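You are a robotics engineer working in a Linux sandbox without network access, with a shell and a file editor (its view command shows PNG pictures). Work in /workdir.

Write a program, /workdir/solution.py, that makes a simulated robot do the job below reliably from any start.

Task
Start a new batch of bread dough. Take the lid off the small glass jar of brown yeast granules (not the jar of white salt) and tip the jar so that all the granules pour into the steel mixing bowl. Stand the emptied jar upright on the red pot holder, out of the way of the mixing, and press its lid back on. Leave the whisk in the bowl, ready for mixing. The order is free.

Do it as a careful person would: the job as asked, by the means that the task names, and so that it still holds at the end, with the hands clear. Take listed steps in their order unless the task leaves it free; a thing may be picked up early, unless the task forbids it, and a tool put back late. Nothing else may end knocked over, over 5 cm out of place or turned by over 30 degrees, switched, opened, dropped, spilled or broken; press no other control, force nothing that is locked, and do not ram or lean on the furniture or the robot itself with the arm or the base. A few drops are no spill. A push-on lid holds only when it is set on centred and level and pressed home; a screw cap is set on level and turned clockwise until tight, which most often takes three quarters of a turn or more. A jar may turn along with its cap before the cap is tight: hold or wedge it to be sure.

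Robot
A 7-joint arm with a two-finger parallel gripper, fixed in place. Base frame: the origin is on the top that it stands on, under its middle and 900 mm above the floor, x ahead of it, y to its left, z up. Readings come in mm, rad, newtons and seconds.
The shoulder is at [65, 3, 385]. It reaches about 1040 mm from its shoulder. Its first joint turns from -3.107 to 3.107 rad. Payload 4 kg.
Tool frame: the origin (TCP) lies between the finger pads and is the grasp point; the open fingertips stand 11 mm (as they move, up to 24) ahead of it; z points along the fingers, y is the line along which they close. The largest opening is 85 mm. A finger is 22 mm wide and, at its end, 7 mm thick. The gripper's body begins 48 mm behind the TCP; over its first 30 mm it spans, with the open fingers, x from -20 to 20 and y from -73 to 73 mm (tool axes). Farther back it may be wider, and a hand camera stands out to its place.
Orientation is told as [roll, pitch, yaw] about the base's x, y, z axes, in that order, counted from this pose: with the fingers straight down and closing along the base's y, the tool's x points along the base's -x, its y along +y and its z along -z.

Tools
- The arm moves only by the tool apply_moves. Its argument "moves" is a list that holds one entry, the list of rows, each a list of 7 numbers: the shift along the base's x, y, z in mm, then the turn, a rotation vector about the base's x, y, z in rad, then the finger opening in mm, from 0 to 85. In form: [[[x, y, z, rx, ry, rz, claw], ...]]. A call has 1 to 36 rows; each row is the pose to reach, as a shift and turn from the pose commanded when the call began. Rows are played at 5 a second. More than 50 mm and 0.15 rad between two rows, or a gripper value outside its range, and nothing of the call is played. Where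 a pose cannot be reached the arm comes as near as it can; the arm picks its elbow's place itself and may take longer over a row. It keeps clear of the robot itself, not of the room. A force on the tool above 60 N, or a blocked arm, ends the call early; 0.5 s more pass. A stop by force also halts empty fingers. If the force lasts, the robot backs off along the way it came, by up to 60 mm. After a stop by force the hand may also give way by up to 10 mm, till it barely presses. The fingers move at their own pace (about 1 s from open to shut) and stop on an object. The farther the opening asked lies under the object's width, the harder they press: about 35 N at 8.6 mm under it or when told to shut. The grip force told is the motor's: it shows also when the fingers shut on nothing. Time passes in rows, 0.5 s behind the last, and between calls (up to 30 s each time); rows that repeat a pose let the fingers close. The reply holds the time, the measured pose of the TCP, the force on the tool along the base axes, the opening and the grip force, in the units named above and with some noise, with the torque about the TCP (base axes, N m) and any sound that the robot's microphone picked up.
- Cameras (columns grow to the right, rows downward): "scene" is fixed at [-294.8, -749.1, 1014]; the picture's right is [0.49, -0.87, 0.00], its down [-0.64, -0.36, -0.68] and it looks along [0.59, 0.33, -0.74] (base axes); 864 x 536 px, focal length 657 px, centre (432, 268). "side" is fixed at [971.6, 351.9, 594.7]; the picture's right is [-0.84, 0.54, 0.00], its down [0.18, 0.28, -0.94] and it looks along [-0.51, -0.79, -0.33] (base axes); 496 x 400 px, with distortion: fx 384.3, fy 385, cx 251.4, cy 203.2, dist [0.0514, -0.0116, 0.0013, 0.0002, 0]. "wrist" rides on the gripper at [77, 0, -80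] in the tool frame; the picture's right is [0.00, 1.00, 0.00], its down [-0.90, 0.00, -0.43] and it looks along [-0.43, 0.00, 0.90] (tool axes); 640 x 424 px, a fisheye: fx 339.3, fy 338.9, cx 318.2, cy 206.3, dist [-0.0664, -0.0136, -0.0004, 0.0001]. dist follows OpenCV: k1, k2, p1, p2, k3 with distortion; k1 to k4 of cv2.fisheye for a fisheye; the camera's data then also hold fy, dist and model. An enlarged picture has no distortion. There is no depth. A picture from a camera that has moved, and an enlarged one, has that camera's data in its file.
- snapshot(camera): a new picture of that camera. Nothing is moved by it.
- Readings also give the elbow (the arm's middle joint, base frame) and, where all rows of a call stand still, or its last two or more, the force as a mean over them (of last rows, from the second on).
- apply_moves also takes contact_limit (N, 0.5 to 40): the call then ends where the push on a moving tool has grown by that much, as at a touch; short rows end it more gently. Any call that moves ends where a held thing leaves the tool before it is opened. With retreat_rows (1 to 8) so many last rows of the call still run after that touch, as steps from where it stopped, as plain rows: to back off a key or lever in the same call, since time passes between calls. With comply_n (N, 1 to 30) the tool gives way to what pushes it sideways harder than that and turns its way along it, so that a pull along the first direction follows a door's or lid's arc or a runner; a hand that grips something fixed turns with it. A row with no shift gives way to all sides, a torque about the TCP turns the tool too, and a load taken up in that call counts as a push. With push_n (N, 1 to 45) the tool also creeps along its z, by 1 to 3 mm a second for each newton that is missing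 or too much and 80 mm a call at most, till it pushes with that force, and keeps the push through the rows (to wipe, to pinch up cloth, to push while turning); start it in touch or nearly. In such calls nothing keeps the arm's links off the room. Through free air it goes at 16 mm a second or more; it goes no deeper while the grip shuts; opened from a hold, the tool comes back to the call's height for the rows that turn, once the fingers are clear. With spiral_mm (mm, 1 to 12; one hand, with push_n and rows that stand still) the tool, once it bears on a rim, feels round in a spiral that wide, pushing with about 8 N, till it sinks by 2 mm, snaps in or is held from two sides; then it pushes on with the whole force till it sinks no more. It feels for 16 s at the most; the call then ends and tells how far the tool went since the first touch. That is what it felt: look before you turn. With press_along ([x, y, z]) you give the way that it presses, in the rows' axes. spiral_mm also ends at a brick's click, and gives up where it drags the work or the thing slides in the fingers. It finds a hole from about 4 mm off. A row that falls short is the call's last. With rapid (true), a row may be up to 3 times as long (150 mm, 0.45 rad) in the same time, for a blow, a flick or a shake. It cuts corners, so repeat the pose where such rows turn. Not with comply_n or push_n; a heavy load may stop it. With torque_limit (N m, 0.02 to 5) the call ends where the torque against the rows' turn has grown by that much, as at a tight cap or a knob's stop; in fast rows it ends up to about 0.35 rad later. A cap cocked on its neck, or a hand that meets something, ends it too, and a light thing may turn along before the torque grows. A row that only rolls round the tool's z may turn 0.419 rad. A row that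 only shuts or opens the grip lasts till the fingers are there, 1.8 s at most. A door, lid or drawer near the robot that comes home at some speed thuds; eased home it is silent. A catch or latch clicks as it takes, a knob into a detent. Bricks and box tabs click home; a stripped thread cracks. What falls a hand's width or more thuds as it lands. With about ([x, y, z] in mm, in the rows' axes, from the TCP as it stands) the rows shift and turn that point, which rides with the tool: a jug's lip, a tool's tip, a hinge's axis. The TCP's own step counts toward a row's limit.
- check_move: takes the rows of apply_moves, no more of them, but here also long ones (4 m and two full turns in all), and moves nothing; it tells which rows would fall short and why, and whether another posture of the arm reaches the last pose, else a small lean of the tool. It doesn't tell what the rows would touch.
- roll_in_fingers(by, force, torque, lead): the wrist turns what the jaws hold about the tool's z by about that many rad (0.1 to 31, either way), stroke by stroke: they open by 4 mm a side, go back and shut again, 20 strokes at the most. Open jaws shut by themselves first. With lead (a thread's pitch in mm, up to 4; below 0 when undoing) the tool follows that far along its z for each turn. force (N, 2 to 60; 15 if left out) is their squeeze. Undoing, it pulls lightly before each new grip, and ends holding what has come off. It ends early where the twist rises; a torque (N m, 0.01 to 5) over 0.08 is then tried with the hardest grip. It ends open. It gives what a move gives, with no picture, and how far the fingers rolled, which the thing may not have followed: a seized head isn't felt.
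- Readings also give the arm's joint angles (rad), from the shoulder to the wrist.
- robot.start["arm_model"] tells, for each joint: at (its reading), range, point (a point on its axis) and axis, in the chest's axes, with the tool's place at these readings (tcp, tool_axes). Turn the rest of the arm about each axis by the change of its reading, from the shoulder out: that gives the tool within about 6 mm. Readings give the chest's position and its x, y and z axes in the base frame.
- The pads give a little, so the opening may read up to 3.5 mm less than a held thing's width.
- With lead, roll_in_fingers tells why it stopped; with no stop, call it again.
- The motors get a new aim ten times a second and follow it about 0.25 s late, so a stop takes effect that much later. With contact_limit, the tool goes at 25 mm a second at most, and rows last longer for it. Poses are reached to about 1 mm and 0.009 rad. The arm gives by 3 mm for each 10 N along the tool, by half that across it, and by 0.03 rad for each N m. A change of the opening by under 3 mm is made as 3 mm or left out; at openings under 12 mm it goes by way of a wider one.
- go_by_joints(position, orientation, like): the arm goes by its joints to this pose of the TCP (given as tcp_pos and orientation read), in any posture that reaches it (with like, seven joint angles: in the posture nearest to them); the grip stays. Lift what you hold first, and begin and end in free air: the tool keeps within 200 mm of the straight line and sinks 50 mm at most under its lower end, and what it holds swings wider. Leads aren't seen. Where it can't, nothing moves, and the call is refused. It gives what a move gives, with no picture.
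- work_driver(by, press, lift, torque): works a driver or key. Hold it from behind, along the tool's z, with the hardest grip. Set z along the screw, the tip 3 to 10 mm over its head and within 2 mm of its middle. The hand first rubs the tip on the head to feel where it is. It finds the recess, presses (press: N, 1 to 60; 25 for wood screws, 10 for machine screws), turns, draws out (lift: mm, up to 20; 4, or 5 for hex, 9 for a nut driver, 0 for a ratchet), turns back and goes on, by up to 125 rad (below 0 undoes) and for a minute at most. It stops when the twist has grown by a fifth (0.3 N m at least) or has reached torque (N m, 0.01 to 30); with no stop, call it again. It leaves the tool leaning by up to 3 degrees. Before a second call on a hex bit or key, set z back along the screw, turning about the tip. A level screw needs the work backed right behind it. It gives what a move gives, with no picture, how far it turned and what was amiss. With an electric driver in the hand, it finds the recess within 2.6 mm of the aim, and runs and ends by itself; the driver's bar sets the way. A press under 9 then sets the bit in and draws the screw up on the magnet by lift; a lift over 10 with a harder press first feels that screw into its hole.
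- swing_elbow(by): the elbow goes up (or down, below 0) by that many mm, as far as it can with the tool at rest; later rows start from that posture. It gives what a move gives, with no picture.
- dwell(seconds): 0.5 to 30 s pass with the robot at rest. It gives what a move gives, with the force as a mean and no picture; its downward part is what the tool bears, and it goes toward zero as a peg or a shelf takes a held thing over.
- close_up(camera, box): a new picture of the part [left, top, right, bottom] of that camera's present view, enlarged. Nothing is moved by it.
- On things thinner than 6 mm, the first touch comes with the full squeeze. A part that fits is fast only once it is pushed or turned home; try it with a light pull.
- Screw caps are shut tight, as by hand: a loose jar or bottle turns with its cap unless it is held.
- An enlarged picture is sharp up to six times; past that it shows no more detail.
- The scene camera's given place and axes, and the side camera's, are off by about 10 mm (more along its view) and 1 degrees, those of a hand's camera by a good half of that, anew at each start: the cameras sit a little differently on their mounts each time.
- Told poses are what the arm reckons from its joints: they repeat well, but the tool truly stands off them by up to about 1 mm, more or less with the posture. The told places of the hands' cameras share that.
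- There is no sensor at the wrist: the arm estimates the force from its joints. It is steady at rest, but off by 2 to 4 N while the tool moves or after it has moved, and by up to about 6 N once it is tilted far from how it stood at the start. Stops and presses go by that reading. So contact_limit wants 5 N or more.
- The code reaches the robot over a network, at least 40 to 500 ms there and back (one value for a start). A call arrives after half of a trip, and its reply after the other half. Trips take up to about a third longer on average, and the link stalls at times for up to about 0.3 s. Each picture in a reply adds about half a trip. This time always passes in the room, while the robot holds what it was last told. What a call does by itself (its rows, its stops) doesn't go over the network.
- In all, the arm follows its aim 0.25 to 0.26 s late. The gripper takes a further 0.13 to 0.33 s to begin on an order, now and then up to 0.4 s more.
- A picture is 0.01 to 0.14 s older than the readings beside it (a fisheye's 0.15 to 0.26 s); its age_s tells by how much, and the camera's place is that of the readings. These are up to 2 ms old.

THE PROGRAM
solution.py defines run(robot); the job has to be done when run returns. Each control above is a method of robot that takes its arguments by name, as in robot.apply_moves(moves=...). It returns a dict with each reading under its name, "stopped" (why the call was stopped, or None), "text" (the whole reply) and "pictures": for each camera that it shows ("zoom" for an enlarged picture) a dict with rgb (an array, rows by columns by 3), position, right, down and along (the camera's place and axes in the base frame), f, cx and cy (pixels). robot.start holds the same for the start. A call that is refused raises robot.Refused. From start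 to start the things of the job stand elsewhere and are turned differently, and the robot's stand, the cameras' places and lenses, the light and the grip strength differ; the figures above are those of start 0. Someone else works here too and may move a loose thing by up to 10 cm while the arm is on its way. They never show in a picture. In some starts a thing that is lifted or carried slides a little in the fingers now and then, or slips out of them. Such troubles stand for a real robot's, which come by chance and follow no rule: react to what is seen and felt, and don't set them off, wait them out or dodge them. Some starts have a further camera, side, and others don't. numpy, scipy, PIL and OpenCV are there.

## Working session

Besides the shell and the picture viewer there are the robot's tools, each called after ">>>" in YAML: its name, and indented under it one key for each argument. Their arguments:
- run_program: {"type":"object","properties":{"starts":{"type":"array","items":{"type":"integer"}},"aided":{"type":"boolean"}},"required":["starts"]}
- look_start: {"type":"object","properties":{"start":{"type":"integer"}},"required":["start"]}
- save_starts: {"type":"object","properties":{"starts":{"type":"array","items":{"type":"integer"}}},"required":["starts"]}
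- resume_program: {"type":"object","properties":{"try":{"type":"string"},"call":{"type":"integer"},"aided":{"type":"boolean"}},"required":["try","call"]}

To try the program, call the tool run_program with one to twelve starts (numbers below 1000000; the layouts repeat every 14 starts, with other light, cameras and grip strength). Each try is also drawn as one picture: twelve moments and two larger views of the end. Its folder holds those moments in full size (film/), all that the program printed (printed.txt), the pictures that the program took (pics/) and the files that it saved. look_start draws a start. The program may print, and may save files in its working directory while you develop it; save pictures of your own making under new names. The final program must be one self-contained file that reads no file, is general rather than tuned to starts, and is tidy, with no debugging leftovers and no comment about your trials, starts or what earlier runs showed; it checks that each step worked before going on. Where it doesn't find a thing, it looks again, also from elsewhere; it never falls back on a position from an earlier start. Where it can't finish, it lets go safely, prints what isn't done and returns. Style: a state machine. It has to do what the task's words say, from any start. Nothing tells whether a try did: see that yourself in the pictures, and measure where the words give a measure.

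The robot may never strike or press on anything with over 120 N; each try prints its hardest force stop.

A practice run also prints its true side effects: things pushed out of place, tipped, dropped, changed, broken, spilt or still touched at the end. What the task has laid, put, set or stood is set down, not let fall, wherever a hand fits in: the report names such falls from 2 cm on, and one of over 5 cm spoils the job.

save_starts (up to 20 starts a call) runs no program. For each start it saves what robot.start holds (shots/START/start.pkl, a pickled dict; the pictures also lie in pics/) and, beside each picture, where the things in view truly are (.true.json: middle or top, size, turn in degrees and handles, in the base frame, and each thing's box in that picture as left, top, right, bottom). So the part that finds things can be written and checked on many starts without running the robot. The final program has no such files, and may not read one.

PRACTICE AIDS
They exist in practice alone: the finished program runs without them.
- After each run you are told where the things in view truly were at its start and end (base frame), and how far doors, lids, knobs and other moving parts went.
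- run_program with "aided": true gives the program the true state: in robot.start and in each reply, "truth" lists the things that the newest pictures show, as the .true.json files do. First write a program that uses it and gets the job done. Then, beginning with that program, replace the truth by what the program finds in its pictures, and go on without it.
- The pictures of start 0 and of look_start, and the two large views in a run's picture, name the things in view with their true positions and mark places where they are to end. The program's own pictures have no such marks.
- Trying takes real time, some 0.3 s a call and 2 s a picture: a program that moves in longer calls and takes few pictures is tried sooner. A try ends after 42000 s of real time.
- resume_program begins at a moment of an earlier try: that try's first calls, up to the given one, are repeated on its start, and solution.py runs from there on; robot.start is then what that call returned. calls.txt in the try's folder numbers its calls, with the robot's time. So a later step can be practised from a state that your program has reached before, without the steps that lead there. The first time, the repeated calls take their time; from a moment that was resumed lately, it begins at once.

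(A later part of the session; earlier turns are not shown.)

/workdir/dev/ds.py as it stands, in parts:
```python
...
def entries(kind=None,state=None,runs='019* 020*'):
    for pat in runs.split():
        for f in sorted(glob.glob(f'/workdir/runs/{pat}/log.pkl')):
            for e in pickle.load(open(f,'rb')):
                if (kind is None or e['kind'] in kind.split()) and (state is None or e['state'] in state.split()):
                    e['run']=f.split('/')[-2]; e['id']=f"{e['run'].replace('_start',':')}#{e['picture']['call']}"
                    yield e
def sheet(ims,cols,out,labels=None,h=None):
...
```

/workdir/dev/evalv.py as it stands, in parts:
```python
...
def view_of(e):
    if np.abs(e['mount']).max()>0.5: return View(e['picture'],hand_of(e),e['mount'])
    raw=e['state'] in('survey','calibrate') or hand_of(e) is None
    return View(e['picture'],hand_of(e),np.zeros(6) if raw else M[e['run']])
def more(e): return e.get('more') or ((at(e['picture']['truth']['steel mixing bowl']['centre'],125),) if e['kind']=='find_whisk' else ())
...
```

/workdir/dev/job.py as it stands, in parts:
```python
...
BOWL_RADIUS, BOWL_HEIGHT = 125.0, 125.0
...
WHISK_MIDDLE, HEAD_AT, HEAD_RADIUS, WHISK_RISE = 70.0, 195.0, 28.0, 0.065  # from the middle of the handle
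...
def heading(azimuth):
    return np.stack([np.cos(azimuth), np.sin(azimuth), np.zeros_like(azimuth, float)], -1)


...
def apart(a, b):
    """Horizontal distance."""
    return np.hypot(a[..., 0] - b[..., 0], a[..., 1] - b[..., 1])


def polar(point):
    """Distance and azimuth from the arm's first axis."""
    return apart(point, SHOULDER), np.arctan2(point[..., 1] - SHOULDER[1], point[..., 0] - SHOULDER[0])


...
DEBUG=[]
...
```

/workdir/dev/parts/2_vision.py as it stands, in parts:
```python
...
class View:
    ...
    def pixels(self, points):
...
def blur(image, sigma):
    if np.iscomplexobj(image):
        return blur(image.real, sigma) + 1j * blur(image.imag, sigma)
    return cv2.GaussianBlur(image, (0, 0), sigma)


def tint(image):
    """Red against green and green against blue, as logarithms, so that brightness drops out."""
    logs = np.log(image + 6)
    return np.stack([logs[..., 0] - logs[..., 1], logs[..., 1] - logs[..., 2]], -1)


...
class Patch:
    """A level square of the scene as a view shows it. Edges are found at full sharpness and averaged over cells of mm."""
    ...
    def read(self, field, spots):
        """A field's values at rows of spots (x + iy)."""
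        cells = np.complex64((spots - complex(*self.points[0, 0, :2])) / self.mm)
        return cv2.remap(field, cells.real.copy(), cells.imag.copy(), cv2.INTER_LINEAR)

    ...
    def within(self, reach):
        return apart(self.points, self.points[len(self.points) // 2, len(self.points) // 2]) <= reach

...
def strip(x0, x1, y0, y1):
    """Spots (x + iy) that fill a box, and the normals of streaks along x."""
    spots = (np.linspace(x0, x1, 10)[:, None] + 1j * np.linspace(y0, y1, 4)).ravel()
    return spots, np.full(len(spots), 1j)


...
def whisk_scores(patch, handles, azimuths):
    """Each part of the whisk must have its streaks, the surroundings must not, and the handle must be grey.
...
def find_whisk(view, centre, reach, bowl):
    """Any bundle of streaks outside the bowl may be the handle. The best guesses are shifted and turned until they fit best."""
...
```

>>> run_program:
  starts: [129,133,135,139,140,136]
  aided: true

```text
start 129: the program ran to its end; ended at 630 s after 281 calls; force stops 0; side effects: none; picture: runs/032_start129/film.png
truly, at the start (base frame, mm): dried yeast jar middle [650.0, 0.0, 37.0], turned 180.0 degrees; steel mixing bowl middle [900.0, -10.0, 63.0], turned 180.0 degrees; pot holder middle [392.0, 30.0, 6.0], turned -157.0 degrees; whisk middle [695.0, -230.0, 27.0], turned 180.0 degrees
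truly, at the end (base frame, mm): dried yeast jar middle [387.0, 44.0, 47.0], turned 91.0 degrees; steel mixing bowl middle [900.0, -10.0, 63.0], turned 180.0 degrees; pot holder middle [392.0, 30.0, 6.0], turned -157.0 degrees; whisk middle [695.0, -230.0, 27.0], turned 180.0 degrees; dish of oat flakes middle [-345.0, -330.0, 15.0], turned 180.0 degrees
truly, parts that move: middle bench cupboard drawer slides from 0 (shut) to 475 (open) mm: 0 at the start, 0 to 0 on the way, 0 at the end; kitchen scale tare button slides from 0 (shut) to 2 (open) mm: -0 at the start, -0 to -0 on the way, -0 at the end; top left bench unit drawer slides from 0 (shut) to 475 (open) mm: 0 at the start, 0 to 0 on the way, 0 at the end; second left bench unit drawer slides from 0 (shut) to 475 (open) mm: 0 at the start, 0 to 0 on the way, 0 at the end; dial turns from 0 (shut) to 355 (open) degrees: 0 at the start, 0 to 0 on the way, 0 at the end; right bench cupboard drawer slides from 0 (shut) to 475 (open) mm: 0 at the start, 0 to 0 on the way, 0 at the end
survey calibrate open_jar 
   DIFF 30 open_jar find_whisk 750.0 [770.6 145.1  18. ] [ 705. -228.   14.]
[40 z194.9 heard: pop] park_lid [43 z30.4 ] grip_jar pour [62 z48.5 ] laid 52 seek_jar 
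   DIFF 69 seek_jar find_lying_jar 180.0 [662.7  23.   34.3] [659.   19.   34.3]
right_jar stands [84 z51.3 ] grip_jar pour [103 z48.5 ] laid -108 seek_jar 
   DIFF 110 seek_jar find_lying_jar 180.0 [675.6 -36.7  34.3] [672.  -33.   34.3]
right_jar 
   DIFF 115 right_jar find_lying_jar 130.0 [675.6 -36.7  34.3] [672.  -33.   34.3]
stands [125 z54.4 ] grip_jar pour stand_jar [163 z51.2 ] check_jar fetch_lid set_lid [189 z110.6 ] inspect_l press_lid [201 z126.5 heard: snap] pick_whis 
   DIFF 213 pick_whisk find_whisk 130.0 None [ 705. -228.   14.]

   DIFF 216 pick_whisk find_whisk 130.0 None [ 705. -228.   14.]

   DIFF 219 pick_whisk find_whisk 750.0 [650.9 144.7  18. ] [ 705. -228.   14.]

   DIFF 222 pick_whisk find_whisk 130.0 None [ 705. -228.   14.]

   DIFF 225 pick_whisk find_whisk 130.0 None [ 705. -228.   14.]

   DIFF 226 pick_whisk find_whisk 750.0 [ 96.9 -55.1  18. ] [ 705. -228.   14.]

   DIFF 229 pick_whisk find_whisk 130.0 None [ 705. -228.   14.]
pick_whisk: the arm fell short of its aim
pick_whis 
   DIFF 241 pick_whisk find_whisk 130.0 None [ 705. -228.   14.]
pick_whisk: the arm fell short of its aim
pick_whis 
   DIFF 253 pick_whisk find_whisk 130.0 None [ 705. -228.   14.]
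pick_whisk: the arm fell short of its aim
pick_whis 
   DIFF 265 pick_whisk find_whisk 130.0 None [ 705. -228.   14.]
pick_whisk: the arm fell short of its aim
pick_whis 
   DIFF 277 pick_whisk find_whisk 130.0 None [ 705. -228.   14.]
pick_whisk: the arm fell short of its aim
Not done: the whisk is not in the bowl.
mount [-2.7 -2.  -4.5 -0.3 -0.1  0.1]

start 133: the program ran to its end; ended at 604 s after 308 calls; force stops 0; side effects: none; picture: runs/032_start133/film.png
truly, at the start (base frame, mm): dried yeast jar middle [750.0, 0.0, 37.0], turned 180.0 degrees; steel mixing bowl middle [1053.0, 31.0, 63.0], turned -83.0 degrees; pot holder middle [449.0, 15.0, 6.0], turned 78.0 degrees; whisk middle [795.0, -230.0, 27.0], turned 180.0 degrees
truly, at the end (base frame, mm): dried yeast jar middle [459.0, 13.0, 47.0], turned 172.0 degrees; steel mixing bowl middle [1053.0, 31.0, 63.0], turned -83.0 degrees; pot holder middle [449.0, 15.0, 6.0], turned 78.0 degrees; whisk middle [1015.0, -10.0, 96.0], turned 47.0 degrees; kitchen scale middle [1045.0, -250.0, 9.0], turned -177.0 degrees
truly, parts that move: middle bench cupboard drawer slides from 0 (shut) to 475 (open) mm: 0 at the start, 0 to 0 on the way, 0 at the end; kitchen scale tare button slides from 0 (shut) to 2 (open) mm: -0 at the start, -0 to -0 on the way, -0 at the end; top left bench unit drawer slides from 0 (shut) to 475 (open) mm: 0 at the start, 0 to 0 on the way, 0 at the end; dial turns from 0 (shut) to 355 (open) degrees: 0 at the start, 0 to 0 on the way, 0 at the end; second left bench unit drawer slides from 0 (shut) to 475 (open) mm: 0 at the start, 0 to 0 on the way, 0 at the end
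survey calibrate open_jar [39 z194.1 heard: pop] park_lid [42 z29.9 ] grip_jar pour [61 z49.5 ] laid -16 seek_jar 
   DIFF 68 seek_jar find_lying_jar 180.0 [767.8  -2.8  34.3] [766.   -7.   34.3]
right_jar turns [83 z38.1 ] right_jar stands [104 z48.5 ] grip_jar pour [123 z49.8 ] laid 14 seek_jar 
   DIFF 130 seek_jar find_lying_jar 180.0 [768.   10.   34.3] [765.    4.   34.3]
right_jar turns [145 z37.6 ] right_jar stands [165 z52.1 ] grip_jar pour stand_jar [203 z51.5 ] check_jar fetch_lid set_lid inspect_l press_lid [237 z126.7 heard: snap] pick_whis lay_whisk pick_whis place_whi 
   DIFF 295 place_whisk find_bowl 130.0 None [1053.   31.  125.]
check_whi The job is done.
mount [-4.7  7.8  1.2  0.1 -0.6  0.2]

start 135: the program ran to its end; ended at 600 s after 287 calls; force stops 0; side effects: none; picture: runs/032_start135/film.png
truly, at the start (base frame, mm): dried yeast jar middle [424.0, 424.0, 37.0], turned -135.0 degrees; steel mixing bowl middle [641.0, 700.0, 63.0], turned 48.0 degrees; pot holder middle [229.0, 229.0, 6.0], turned 63.0 degrees; whisk middle [618.0, 294.0, 27.0], turned -135.0 degrees
truly, at the end (base frame, mm): dried yeast jar middle [240.0, 220.0, 47.0], turned -7.0 degrees; steel mixing bowl middle [641.0, 700.0, 63.0], turned 48.0 degrees; pot holder middle [229.0, 229.0, 6.0], turned 63.0 degrees; whisk middle [607.0, 743.0, 97.0], turned -46.0 degrees; kitchen scale tare button middle [709.0, 473.0, 19.0], slid to -0.0 (shut 0.0, open 2.0); kitchen scale middle [810.0, 456.0, 9.0], turned -132.0 degrees
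truly, parts that move: middle bench cupboard drawer slides from 0 (shut) to 475 (open) mm: 0 at the start, 0 to 0 on the way, 0 at the end; kitchen scale tare button slides from 0 (shut) to 2 (open) mm: -0 at the start, -0 to -0 on the way, -0 at the end; top left bench unit drawer slides from 0 (shut) to 475 (open) mm: 0 at the start, 0 to 0 on the way, 0 at the end; second left bench unit drawer slides from 0 (shut) to 475 (open) mm: 0 at the start, 0 to 0 on the way, 0 at the end; dial turns from 0 (shut) to 355 (open) degrees: 0 at the start, 0 to 0 on the way, 0 at the end
survey calibrate open_jar [40 z195.7 heard: pop] park_lid [43 z30.9 ] grip_jar pour [62 z49.8 ] laid 114 seek_jar right_jar stands [85 z52.7 ] grip_jar pour [104 z49.3 ] laid 130 seek_jar 
   DIFF 111 seek_jar find_lying_jar 180.0 [445.2 496.1  34.3] [450.  497.   34.3]
right_jar stands [126 z49.3 ] grip_jar 
   DIFF 138 grip_jar find_open_jar 45.0 [471.2 561.3  74. ] [475. 561.  74.]
pour 
  !! 141 apply_moves [473.2, 562.0, 111.1] [-1.6, -0.5, 0.3] 42.0 stopped in row 4: the held thing left the tool; the commanded pose is now the measured one 
pour: the open jar has left the fingers
seek_jar grip_jar 
   DIFF 154 grip_jar find_open_jar 45.0 [468.6 558.7  74. ] [472. 560.  74.]
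pour stand_jar [180 z55.6 ] check_jar fetch_lid set_lid [206 z110.3 heard: snap] inspect_l press_lid [218 z126.5 ] pick_whis place_whi 
  !! 241 apply_moves [702.4, 380.9, 96.6] [-0.7, 1.1, -1.3] 0.0 stopped in row 4: the held thing left the tool; the commanded pose is now the measured one 
place_whisk: the whisk has left the fingers
check_whi check_whisk: the whisk is not seen in the bowl
pick_whis place_whi check_whi The job is done.
mount [ 6.5 -6.  -1.6  0.4  0.1  0.3]

start 139: the program ran to its end; ended at 539 s after 243 calls; force stops 0; side effects: none; picture: runs/032_start139/film.png
truly, at the start (base frame, mm): dried yeast jar middle [424.0, 354.0, 37.0], turned -135.0 degrees; steel mixing bowl middle [686.0, 678.0, 63.0], turned -44.0 degrees; pot holder middle [271.0, 132.0, 6.0], turned 127.0 degrees; whisk middle [750.0, 144.0, 27.0], turned 136.0 degrees; lid middle [424.0, 354.0, 77.0], turned -135.0 degrees
truly, at the end (base frame, mm): dried yeast jar middle [281.0, 140.0, 47.0], turned 170.0 degrees; steel mixing bowl middle [683.0, 682.0, 63.0], turned -42.0 degrees; pot holder middle [271.0, 132.0, 6.0], turned 127.0 degrees; whisk middle [708.0, 638.0, 99.0], turned 127.0 degrees; kitchen scale tare button middle [709.0, 402.0, 19.0], slid to -0.0 (shut 0.0, open 2.0); wooden spoon middle [901.0, 598.0, 8.0], turned 41.0 degrees; kitchen scale middle [810.0, 386.0, 9.0], turned -132.0 degrees
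truly, parts that move: middle bench cupboard drawer slides from 0 (shut) to 475 (open) mm: 0 at the start, 0 to 0 on the way, 0 at the end; kitchen scale tare button slides from 0 (shut) to 2 (open) mm: -0 at the start, -0 to -0 on the way, -0 at the end; top left bench unit drawer slides from 0 (shut) to 475 (open) mm: 0 at the start, 0 to 0 on the way, 0 at the end; second left bench unit drawer slides from 0 (shut) to 475 (open) mm: 0 at the start, 0 to 0 on the way, 0 at the end; dial turns from 0 (shut) to 355 (open) degrees: 0 at the start, 0 to 0 on the way, 0 at the end
survey calibrate open_jar 
   DIFF 30 open_jar find_pad 130.0 None [271. 132.  12.]
[40 z194.8 heard: pop] park_lid [43 z30.5 ] grip_jar pour [62 z49.1 ] laid 136 seek_jar 
   DIFF 69 seek_jar find_lying_jar 180.0 [385.8 343.6  34.3] [390.  344.   34.3]
right_jar 
   DIFF 71 right_jar find_pad 130.0 None [271. 132.  12.]
stands [84 z49.1 ] grip_jar pour [103 z49.1 ] laid 27 seek_jar right_jar 
   DIFF 112 right_jar find_pad 130.0 None [271. 132.  12.]
stands [125 z51.4 ] grip_jar pour stand_jar [163 z50.5 ] check_jar fetch_lid set_lid [191 z110.6 ] inspect_l press_lid [203 z126.5 heard: snap] pick_whis 
   DIFF 209 pick_whisk find_pad 130.0 None [271. 132.  12.]
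place_whi check_whi The job is done.
mount [ 1.  -1.4 -8.6 -0.2 -0.   0.3]

start 140: the program ran to its end; ended at 572 s after 272 calls; force stops 0; side effects: none; picture: runs/032_start140/film.png
truly, at the start (base frame, mm): dried yeast jar middle [424.0, -495.0, 37.0], turned 135.0 degrees; steel mixing bowl middle [720.0, -764.0, 63.0], turned -137.0 degrees; pot holder middle [135.0, -231.0, 6.0], turned 84.0 degrees; whisk middle [355.0, -704.0, 27.0], turned 55.0 degrees
truly, at the end (base frame, mm): dried yeast jar middle [159.0, -255.0, 47.0], turned 32.0 degrees; steel mixing bowl middle [720.0, -764.0, 63.0], turned -137.0 degrees; pot holder middle [135.0, -231.0, 6.0], turned 84.0 degrees; whisk middle [670.0, -783.0, 96.0], turned 26.0 degrees; kitchen scale tare button middle [473.0, -780.0, 19.0], slid to -0.0 (shut 0.0, open 2.0); kitchen scale middle [456.0, -880.0, 9.0], turned 138.0 degrees
truly, parts that move: middle bench cupboard drawer slides from 0 (shut) to 475 (open) mm: 0 at the start, 0 to 0 on the way, 0 at the end; kitchen scale tare button slides from 0 (shut) to 2 (open) mm: -0 at the start, -0 to -0 on the way, -0 at the end; top left bench unit drawer slides from 0 (shut) to 475 (open) mm: 0 at the start, 0 to 0 on the way, 0 at the end; second left bench unit drawer slides from 0 (shut) to 475 (open) mm: 0 at the start, 0 to 0 on the way, 0 at the end; dial turns from 0 (shut) to 355 (open) degrees: 0 at the start, 0 to 0 on the way, 0 at the end
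survey 
   DIFF 1 survey find_bowl 750.0 None [ 720. -764.  125.]
calibrate open_jar 
   DIFF 30 open_jar find_pad 130.0 None [ 135. -231.   12.]
[40 z195.3 heard: pop] park_lid [43 z30.8 ] grip_jar 
   DIFF 55 grip_jar find_open_jar 45.0 [ 421.7 -488.3   74. ] [ 421. -492.   74.]
pour [62 z49.0 ] laid -119 seek_jar right_jar 
   DIFF 71 right_jar find_pad 130.0 None [ 135. -231.   12.]
stands [84 z48.8 ] grip_jar pour [103 z49.9 ] laid 110 seek_jar 
   DIFF 110 seek_jar find_lying_jar 180.0 [ 525.6 -472.4   34.3] [ 524.  -476.    34.3]
right_jar 
   DIFF 112 right_jar find_pad 130.0 None [ 135. -231.   12.]
stands [125 z53.7 ] grip_jar pour stand_jar [163 z55.1 ] check_jar fetch_lid set_lid [189 z110.7 ] inspect_l press_lid [201 z126.1 heard: snap] pick_whis 
   DIFF 207 pick_whisk find_pad 130.0 None [ 135. -231.   12.]

   DIFF 218 pick_whisk find_whisk 45.0 [ 332.1 -738.3   18. ] [ 351.2 -713.7   14. ]
lay_whisk pick_whis 
   DIFF 236 pick_whisk find_pad 130.0 None [ 135. -231.   12.]
place_whi check_whi The job is done.
mount [ 3.5  1.3 -8.6 -0.2 -0.5 -0.2]

start 136: the program ran to its end; ended at 511 s after 251 calls; force stops 0; side effects: none; picture: runs/032_start136/film.png
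truly, at the start (base frame, mm): dried yeast jar middle [700.0, -50.0, 37.0], turned 180.0 degrees; steel mixing bowl middle [1001.0, -29.0, 63.0], turned 92.0 degrees; pot holder middle [527.0, -68.0, 6.0], turned 17.0 degrees; whisk middle [745.0, -280.0, 27.0], turned 180.0 degrees
truly, at the end (base frame, mm): dried yeast jar middle [529.0, -76.0, 47.0], turned 52.0 degrees; steel mixing bowl middle [1001.0, -29.0, 63.0], turned 92.0 degrees; pot holder middle [527.0, -68.0, 6.0], turned 17.0 degrees; whisk middle [1028.0, 3.0, 103.0], turned -128.0 degrees; kitchen scale tare button middle [935.0, -217.0, 19.0], slid to -0.0 (shut 0.0, open 2.0); kitchen scale middle [995.0, -300.0, 9.0], turned -177.0 degrees
truly, parts that move: middle bench cupboard drawer slides from 0 (shut) to 475 (open) mm: 0 at the start, 0 to 0 on the way, 0 at the end; kitchen scale tare button slides from 0 (shut) to 2 (open) mm: -0 at the start, -0 to -0 on the way, -0 at the end; top left bench unit drawer slides from 0 (shut) to 475 (open) mm: 0 at the start, 0 to 0 on the way, 0 at the end; second left bench unit drawer slides from 0 (shut) to 475 (open) mm: 0 at the start, 0 to 0 on the way, 0 at the end; dial turns from 0 (shut) to 355 (open) degrees: 0 at the start, 0 to 0 on the way, 0 at the end
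survey calibrate open_jar [38 z195.4 heard: pop] park_lid [41 z30.4 ] grip_jar 
   DIFF 53 grip_jar find_open_jar 45.0 [685.7 -46.2  74. ] [690. -49.  74.]
pour [60 z50.9 ] laid -112 seek_jar right_jar 
   DIFF 72 right_jar find_lying_jar 130.0 [686.6 -66.6  34.3] [683.  -67.   34.3]
stands [82 z49.9 ] grip_jar pour [101 z47.3 ] laid -52 seek_jar right_jar 
   DIFF 113 right_jar find_lying_jar 130.0 [711.6   0.3  34.3] [712.   -4.   34.3]
stands [123 z46.6 ] grip_jar pour stand_jar [161 z54.9 ] check_jar fetch_lid set_lid 
  !! 179 apply_moves [812.6, 33.9, 102.1] [-0.4, 0.6, 0.7] 34.0 stopped in row 4: the held thing left the tool; the commanded pose is now the measured one 
set_lid: the lid has left the fingers
inspect_l fetch_lid set_lid [203 z113.3 ] inspect_l press_lid [211 z126.9 heard: snap] pick_whis place_whi check_whi The job is done.
mount [-0.1  6.   1.5 -0.2 -0.6 -0.4]
```

```bash
cd /workdir/dev; cat > /tmp/t.py <<'EOF'
from evalv import *
ims=[];L=[]
for e in entries('find_whisk',None,'032_start129 031_start134'):
    if e['reach']<200: continue
    v=view_of(e); job.DEBUG.clear(); r=find_whisk(v,e['centre'],e['reach'],*more(e))
    im=np.ascontiguousarray(e['picture']['rgb']).copy()
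    if r:
        a,b=(tuple(int(x) for x in v.pixels(r.place+s*heading(r.azimuth)+12*heading(r.azimuth+1.57))) for s in (-130,160)); cv2.arrowedLine(im,a,b,(255,0,255),1,tipLength=0.05)
    ims.append(im); L.append(e['id']+f" {job.DEBUG[0][0]:.2f}"); 
sheet(ims,3,'/tmp/v/a.png',L,424)
EOF
export PYTHONPATH=.:$PYTHONPATH; python3 /tmp/t.py; sed -n 224,245p ../runs/032_start129/calls.txt | tr '\n' ';'
```

```text
224 489.8 s apply_moves;225 490.0 s snapshot;226 490.6 s snapshot;227 499.7 s go_by_joints;228 501.0 s apply_moves;229 501.2 s snapshot;230 502.9 s apply_moves;231 503.8 s apply_moves;232 514.8 s go_by_joints;233 516.1 s apply_moves;234 516.3 s snapshot;235 519.0 s go_by_joints;236 520.3 s apply_moves;237 520.5 s snapshot;238 530.3 s go_by_joints;239 531.6 s apply_moves;240 531.8 s snapshot;241 533.6 s apply_moves;242 534.4 s apply_moves;243 544.2 s go_by_joints;244 545.4 s apply_moves;245 545.6 s snapshot;
```

View /tmp/v/a.png

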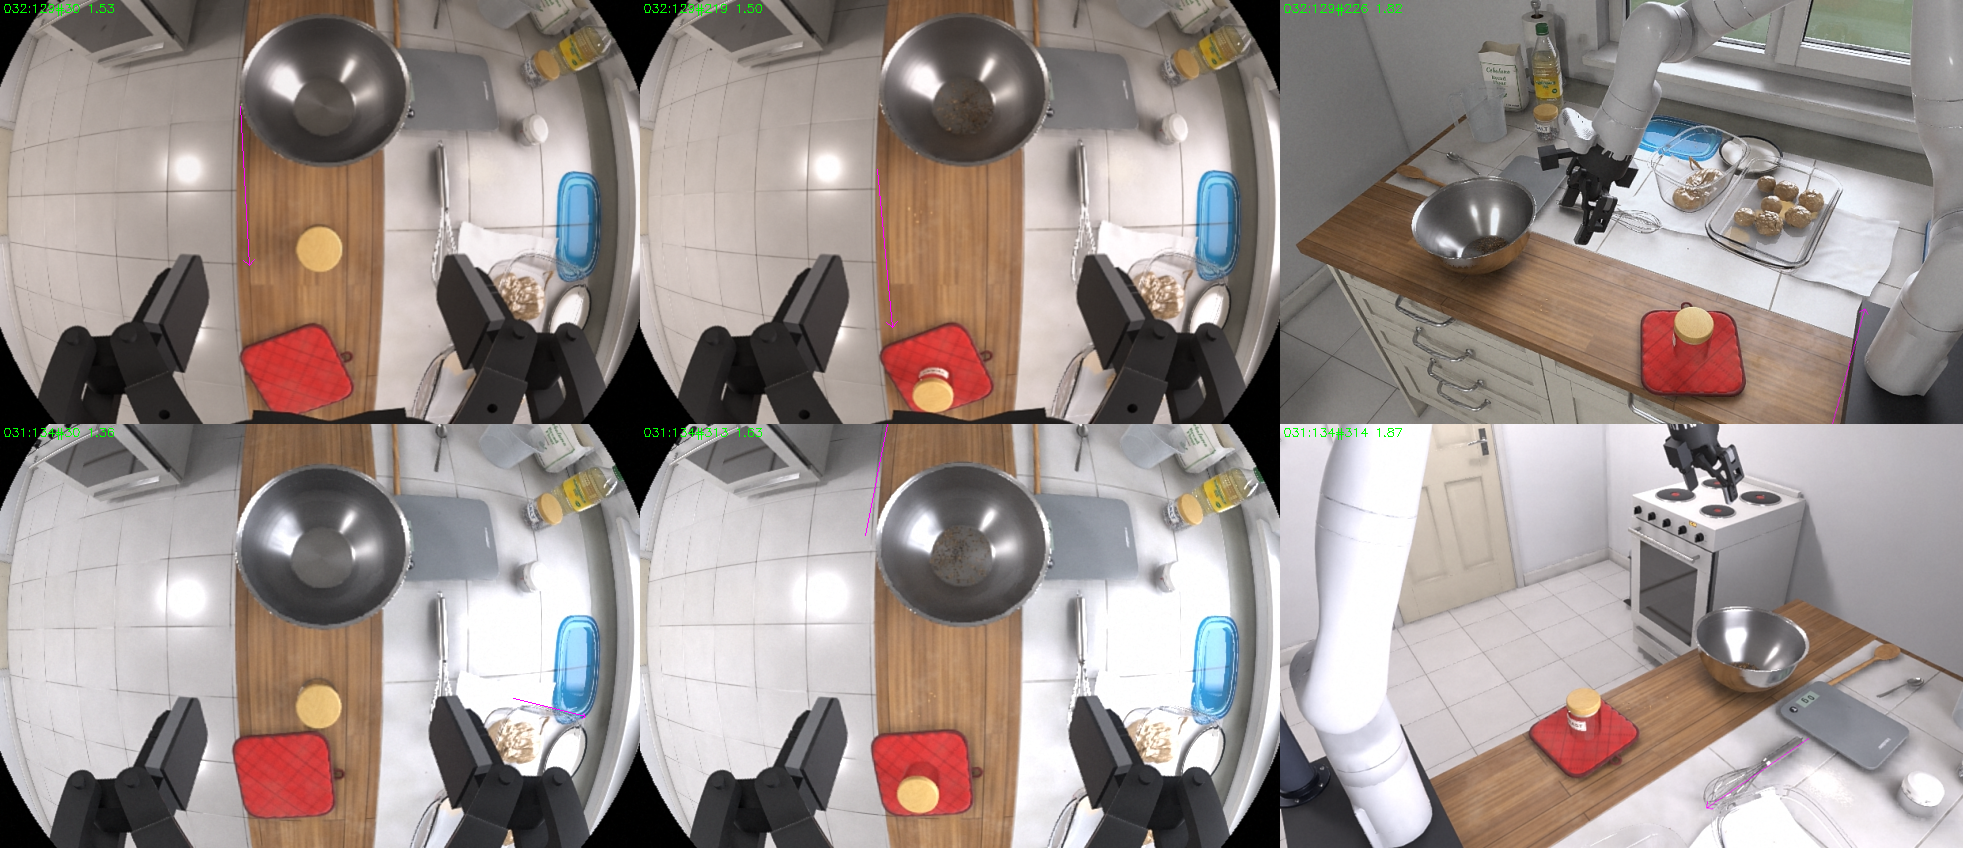

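```bash
cd /workdir/dev; cat > /tmp/t.py <<'EOF'
from evalv import *
def guesses(view,centre,reach,bowl,pen):
    patch = Patch(view, centre, reach + 180, 3.0, streaks)
    at_rim = patch.points + (view.origin - patch.points) * (BOWL_HEIGHT - centre[2]) / (view.origin[2] - centre[2])
    patch.edges[apart(at_rim, bowl) < BOWL_RADIUS + 14] = 0
    bundles = blur(patch.edges, 9 / patch.mm)
    r=polar(patch.points)[0]
    likely = np.flatnonzero((np.abs(bundles) > 0.1) & patch.within(reach + WHISK_MIDDLE) & (r < 960)&(r>250))
    likely = likely[::len(likely) // 6000 + 1]
    handles = np.tile(patch.points.reshape(-1, 3)[likely] @ [1, 1j, 0], 2)
    azimuths = np.add.outer([0, np.pi], np.angle(-bundles.flat[likely]) / 2).ravel()
    s=whisk_scores(patch,handles,azimuths)[0]; spin=np.exp(1j*azimuths)[:,None]
    T=tint(patch.image); sides=[patch.read(T,handles[:,None]+strip(-52,90,a,b)[0]*spin).mean(1) for a,b in((17,29),(-29,-17))]
    d=np.linalg.norm(sides[0]-sides[1],axis=-1)
    mids=handles+70*spin[:,0]; res=[]
    for p in pen:
        q=s-p*d; out=[]
        while len(out)<10:
            i=q.argmax(); out.append((mids[i],q[i])); q=np.where(np.abs(mids-mids[i])<110,-9,q)
        res.append(out)
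    return res
R=[]
for e in entries('find_whisk',None,'020* 024* 027* 028* 029* 030* 031* 032*'):
    if e['reach']<200 or e['true'] is None: continue
    v=view_of(e); res=guesses(v,e['centre'],e['reach'],more(e)[0],(0,1,2))
    t=complex(*e['true'][0][:2])
    R.append([next((i for i,(m,q) in enumerate(o) if abs(m-t)<75),99) for o in res]+[v.hand is None])
    if max(R[-1][:3])>0: print(e['id'],R[-1])
print(len(R))
e=[e for e in entries('find_lid','calibrate','032_start129')][0]; print(e['picture']['rgb'].shape,{k:v for k,v in e['picture'].items() if k not in('rgb','truth','fresh')})
EOF
export PYTHONPATH=.:$PYTHONPATH; python3 /tmp/t.py
```

```text
020:106#4 [1, 0, 1, False]
031:134#313 [3, 0, 0, False]
032:129#226 [99, 99, 99, True]
64
(640, 640, 3) {'position': array([657.2,   0.1, 290.5]), 'right': array([-0., -1., -0.]), 'down': array([-1. ,  0. , -0.3]), 'along': array([ 0.3,  0. , -1. ]), 'f': 949.9, 'cx': 326.2, 'cy': -27.3, 'age_s': 0.209, 'call': 12}
```

```bash
cd /workdir; ls; ls dev dev/parts; wc -l dev/parts/*; cat dev/build.sh; cat dev/parts/1_model.py
```

```text
dev
pics
runs
shots
solution.py
start0
dev:
__pycache__
aided.py
build.sh
calib.py
ds.py
ed.py
ev2.py
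ev3.py
evalv.py
job.py
kin0.py
lib0.py
maskvis.py
mont.py
motion.py
parts
parts_v1
parts_v2
plan0.py
salt.py
tr.py
vis_edges.py
wev.py
wexp.py
wexp2.py
wprof.py
wvis.py

dev/parts:
1_model.py
2_vision.py
3_planning.py
4_job.py
  201 dev/parts/1_model.py
  427 dev/parts/2_vision.py
  240 dev/parts/3_planning.py
  622 dev/parts/4_job.py
 1490 total
#!/bin/sh
cd /workdir/dev; { cat parts/1_model.py; echo; echo; cat parts/2_vision.py parts/3_planning.py parts/4_job.py; } > job.py; python3 -c "import job"
"""Start a batch of bread dough: yeast into the bowl, jar closed on the pot holder, whisk in the bowl.

The program is a state machine (class Job). Each state looks for its thing just before it handles it,
and checks its result before it names the next state. Lengths are in mm, angles in rad, all in the
base frame unless a comment says otherwise.
"""
from collections import Counter
from dataclasses import dataclass
from itertools import cycle, product

import cv2
import numpy as np
from scipy.optimize import least_squares
from scipy.spatial.transform import Rotation

# The things of the job
JAR_RADIUS, JAR_HEIGHT = 34.3, 74.0
LID_RADIUS, LID_HEIGHT, LID_FLANGE = 35.0, 26.0, 16.0
CLOSED_HEIGHT = JAR_HEIGHT + LID_FLANGE
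PAD_HEIGHT, PAD_SIDE = 12.0, 182.0
BOWL_RADIUS, BOWL_HEIGHT = 125.0, 125.0
BOWL_SPHERE_RADIUS, BOWL_SPHERE_HEIGHT = 121.0, 110.0
HANDLE_RADIUS, HANDLE_HALF, HANDLE_HEIGHT = 10.5, 60.0, 14.0
WHISK_MIDDLE, HEAD_AT, HEAD_RADIUS, WHISK_RISE = 70.0, 195.0, 28.0, 0.065  # from the middle of the handle

# The robot
SHOULDER = np.array([60.0, 0.0, 385.0])
UPPER_ARM, FOREARM, HAND = 420.8, 314.3, 309.5
WRIST_NEAR, WRIST_FAR, WRIST_BEND, MAX_TWIST = 250.0, 733.0, 2.04, 2.7
SHOULDER_MOMENT = 3.58  # kg m that the shoulder carries without sagging
STAND = np.array([[-100.0, -155.0, 0.0], [118.0, 200.0, 110.0]])
CAMERA = np.array([77.0, 0.0, -80.0])  # tool frame
OPEN, SHUT, WHISK_OPENING = 85.0, 0.0, 38.0
LOOK_DOWN = 0.445  # the hand's tilt at which its camera looks straight down
SIDE_GRIP = np.radians(60)
FLICK_RADIUS = 530.0  # of the wrist, at which the arm lifts most briskly
TRAVEL_HEIGHT, WHISK_LIFT = 235.0, 160.0
JAR_SLIDE = 48.0  # so far the jar can slide down in the fingers and still be held

UP = np.array([0.0, 0.0, 1.0])
ZERO_POSE = np.diag([-1.0, 1.0, -1.0])


class Trouble(Exception):
    """A step did not work. The message says what was seen or felt."""


# ---------------------------------------------------------------- geometry

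def turn(vector):
    return Rotation.from_rotvec(vector).as_matrix()


def turn_between(R_from, R_to):
    return Rotation.from_matrix(R_to @ R_from.T).as_rotvec()


def wrap(angle):
    return (angle + np.pi) % (2 * np.pi) - np.pi


def heading(azimuth):
    return np.stack([np.cos(azimuth), np.sin(azimuth), np.zeros_like(azimuth, float)], -1)


def at(point, z):
    return np.array([point[0], point[1], z], float)


def apart(a, b):
    """Horizontal distance."""
    return np.hypot(a[..., 0] - b[..., 0], a[..., 1] - b[..., 1])


def polar(point):
    """Distance and azimuth from the arm's first axis."""
    return apart(point, SHOULDER), np.arctan2(point[..., 1] - SHOULDER[1], point[..., 0] - SHOULDER[0])


def hand_axes(azimuth, tilt, roll=0.0):
    """Tool axes with the fingers tilted from straight down toward an azimuth and the camera on top."""
    return turn([0, 0, azimuth]) @ turn([0, -tilt, 0]) @ np.diag([1.0, -1.0, -1.0]) @ turn([0, 0, roll])


def tip_ahead(opening):
    return np.interp(opening, [0, 40, 70, 85], [24, 23.5, 19, 11])


def tip_drop(R, opening):
    """How far the lowest corner of the fingertips lies under the TCP."""
    return -tip_ahead(opening) * R[2, 2] + 11 * abs(R[2, 0]) + (opening / 2 + 7) * abs(R[2, 1])


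def line(p0, R0, p1, R1, step, angle):
    spin = turn_between(R0, R1)
    n = max(1, int(np.ceil(max(np.linalg.norm(p1 - p0) / step, np.linalg.norm(spin) / angle))))
    return [(p0 + (p1 - p0) * i / n, turn(spin * i / n) @ R0) for i in range(1, n + 1)]


def arc(p0, R0, p1, R1, step, angle):
    """A path on which the wrist goes round the first axis, so that it stays within reach."""
    (r0, a0), (r1, a1) = polar(p0 - HAND * R0[:, 2]), polar(p1 - HAND * R1[:, 2])
    start = turn(-a0 * UP) @ R0
    spin = turn_between(start, turn(-a1 * UP) @ R1)

    def pose(t):
        azimuth = a0 + t * wrap(a1 - a0)
        R = turn(azimuth * UP) @ turn(t * spin) @ start
        return at(SHOULDER + (r0 + t * (r1 - r0)) * heading(azimuth) + HAND * R[:, 2], p0[2] + t * (p1[2] - p0[2])), R

    samples = [pose(t) for t in np.linspace(0, 1, 21)]
    pace = max(max(np.linalg.norm(q - p) / step, np.linalg.norm(turn_between(R, S)) / angle)
               for (p, R), (q, S) in zip(samples, samples[1:]))
    return [pose(t) for t in np.linspace(0, 1, int(20 * pace) + 2)[1:]]


# ---------------------------------------------------------------- what the arm can do

def elbow_up(p, R):
    """First, second and fourth joint with the elbow on top, and the span from shoulder to wrist."""
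    wrist = p - HAND * R[..., 2] - SHOULDER
    radius = np.hypot(wrist[..., 0], wrist[..., 1])
    span = np.hypot(radius, wrist[..., 2])
    d = np.clip(span, 120.0, UPPER_ARM + FOREARM - 0.1)
    q1 = np.arctan2(wrist[..., 1], wrist[..., 0])
    q2 = np.arctan2(radius, wrist[..., 2]) - np.arccos((UPPER_ARM**2 + d * d - FOREARM**2) / (2 * UPPER_ARM * d))
    q4 = np.pi - np.arccos((UPPER_ARM**2 + FOREARM**2 - d * d) / (2 * UPPER_ARM * FOREARM))
    return q1, q2, q4, span


def postures(p, R):
    """The two sets of joint angles for a pose with the elbow on top. They differ in how the wrist is bent."""
    q1, q2, q4, _ = elbow_up(p, R)
    rest = (turn([0, 0, q1]) @ turn([0, q2 + q4, 0])).T @ R @ np.diag([-1.0, -1.0, 1.0])
    a, b, c = np.arctan2(rest[1, 2], rest[0, 2]), np.arccos(np.clip(rest[2, 2], -1, 1)), np.arctan2(rest[2, 1], -rest[2, 0])
    return np.array([[q1, q2, 0, q4, -a, b, -c], [q1, q2, 0, q4, wrap(np.pi - a), -b, wrap(np.pi - c)]])


def best_posture(poses):
    """The joint angles in which to begin a path so that the wrist is least twisted on it, and that twist."""
    all_postures = [postures(p, R) for p, R in poses]
    options = []
    for first in all_postures[0]:
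        q, twist = first, np.zeros(2)
        for both in all_postures:
            q = q + min(wrap(both - q), key=np.linalg.norm)
            twist = np.maximum(twist, np.abs(q[[4, 6]]))
        options.append((first, twist))
    first, twist = min(options, key=lambda option: option[1] @ [1, 0.6] + 10 * (option[1].max() > MAX_TWIST))
    return first, twist.max()


def reach_margin(p, R, load=0.1):
    """About how many mm a pose lies within the arm's reach, the wrist's range and the shoulder's strength."""
    q1, q2, q4, span = elbow_up(p, R)
    fingers, outward = R[..., 2], heading(q1)
    forearm = np.sin(q2 + q4)[..., None] * outward + np.cos(q2 + q4)[..., None] * UP
    bend = np.arccos(np.clip((forearm * fingers).sum(-1), -1, 1))
    moment = ((2.19 + 0.42 * load) * np.sin(q2) + (1.01 + 0.31 * load) * np.sin(q2 + q4)
              + (0.36 + 0.31 * load) * (fingers * outward).sum(-1))
    off_axis = np.minimum(polar(p - HAND * fingers)[0] - 230, polar(p)[0] - 195)
    return np.min([WRIST_FAR - span, span - WRIST_NEAR, off_axis, 200 * (WRIST_BEND - bend),
                   240 * (SHOULDER_MOMENT - moment)], 0)


def lifted(p, R, z):
    """A position raised to at least z and drawn in as far as the arm's reach needs."""
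    p = at(p, max(p[2], z))
    wrist = p - HAND * R[:, 2] - SHOULDER
    radius, allowed = np.hypot(*wrist[:2]), np.sqrt(max((WRIST_FAR - 15) ** 2 - wrist[2] ** 2, 0.0))
    return p - at(wrist, 0) * max(0.0, 1 - allowed / radius)


def hand_spheres(opening):
    """Spheres (x, y, z, radius in the tool frame) that cover the fingers, the hand, its cameras and the wrist."""
    h = opening / 2
    fingers = [(h + 4, 10, 12), (h + 7, -12, 14), (0.55 * h + 29, -42, 20), (0.3 * h + 35, -66, 21)]
    spheres = [(0, side * y, z, r) for y, z, r in fingers for side in (1, -1)]
    spheres += [(0, 0, -85, 42), (0, 0, -120, 42)] + [(0, 0, -z, 48) for z in (160, 200, 240, 280, 310)]
    spheres += [(82, 0, -90, 24), (55, 0, -110, 15), (58, 25, -167, 28), (58, -25, -167, 28),
                (-45, 0, -98, 22), (-45, 0, -125, 22)]
    return np.array(spheres, float)


@dataclass
class Obstacles:
    """The bowl and upright cylinders (place, radius, height). The robot's stand always counts."""
    bowl: np.ndarray
    posts: tuple = ()

    def gap(self, p, R, spheres):
        """The least gap between the spheres of a hand at one or many poses and the obstacles."""
        centres = p[..., None, :] + np.einsum("...ij,kj->...ki", R, spheres[:, :3])
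        rho, z = apart(centres, self.bowl), centres[..., 2]
        gaps = [np.hypot(rho - BOWL_RADIUS, z - (BOWL_HEIGHT - 4)) - 5,
                np.where(z < BOWL_HEIGHT, np.abs(np.hypot(rho, z - BOWL_SPHERE_HEIGHT) - BOWL_SPHERE_RADIUS), np.inf),
                np.linalg.norm(centres - np.clip(centres, *STAND), axis=-1),
                np.where(spheres[:, 2] < -50, z, np.inf)]
        gaps += [np.hypot(np.maximum(apart(centres, place) - radius, 0), np.maximum(z - height, 0))
                 for place, radius, height in self.posts]
        return (np.min(gaps, 0) - spheres[:, 3]).min(-1)
```

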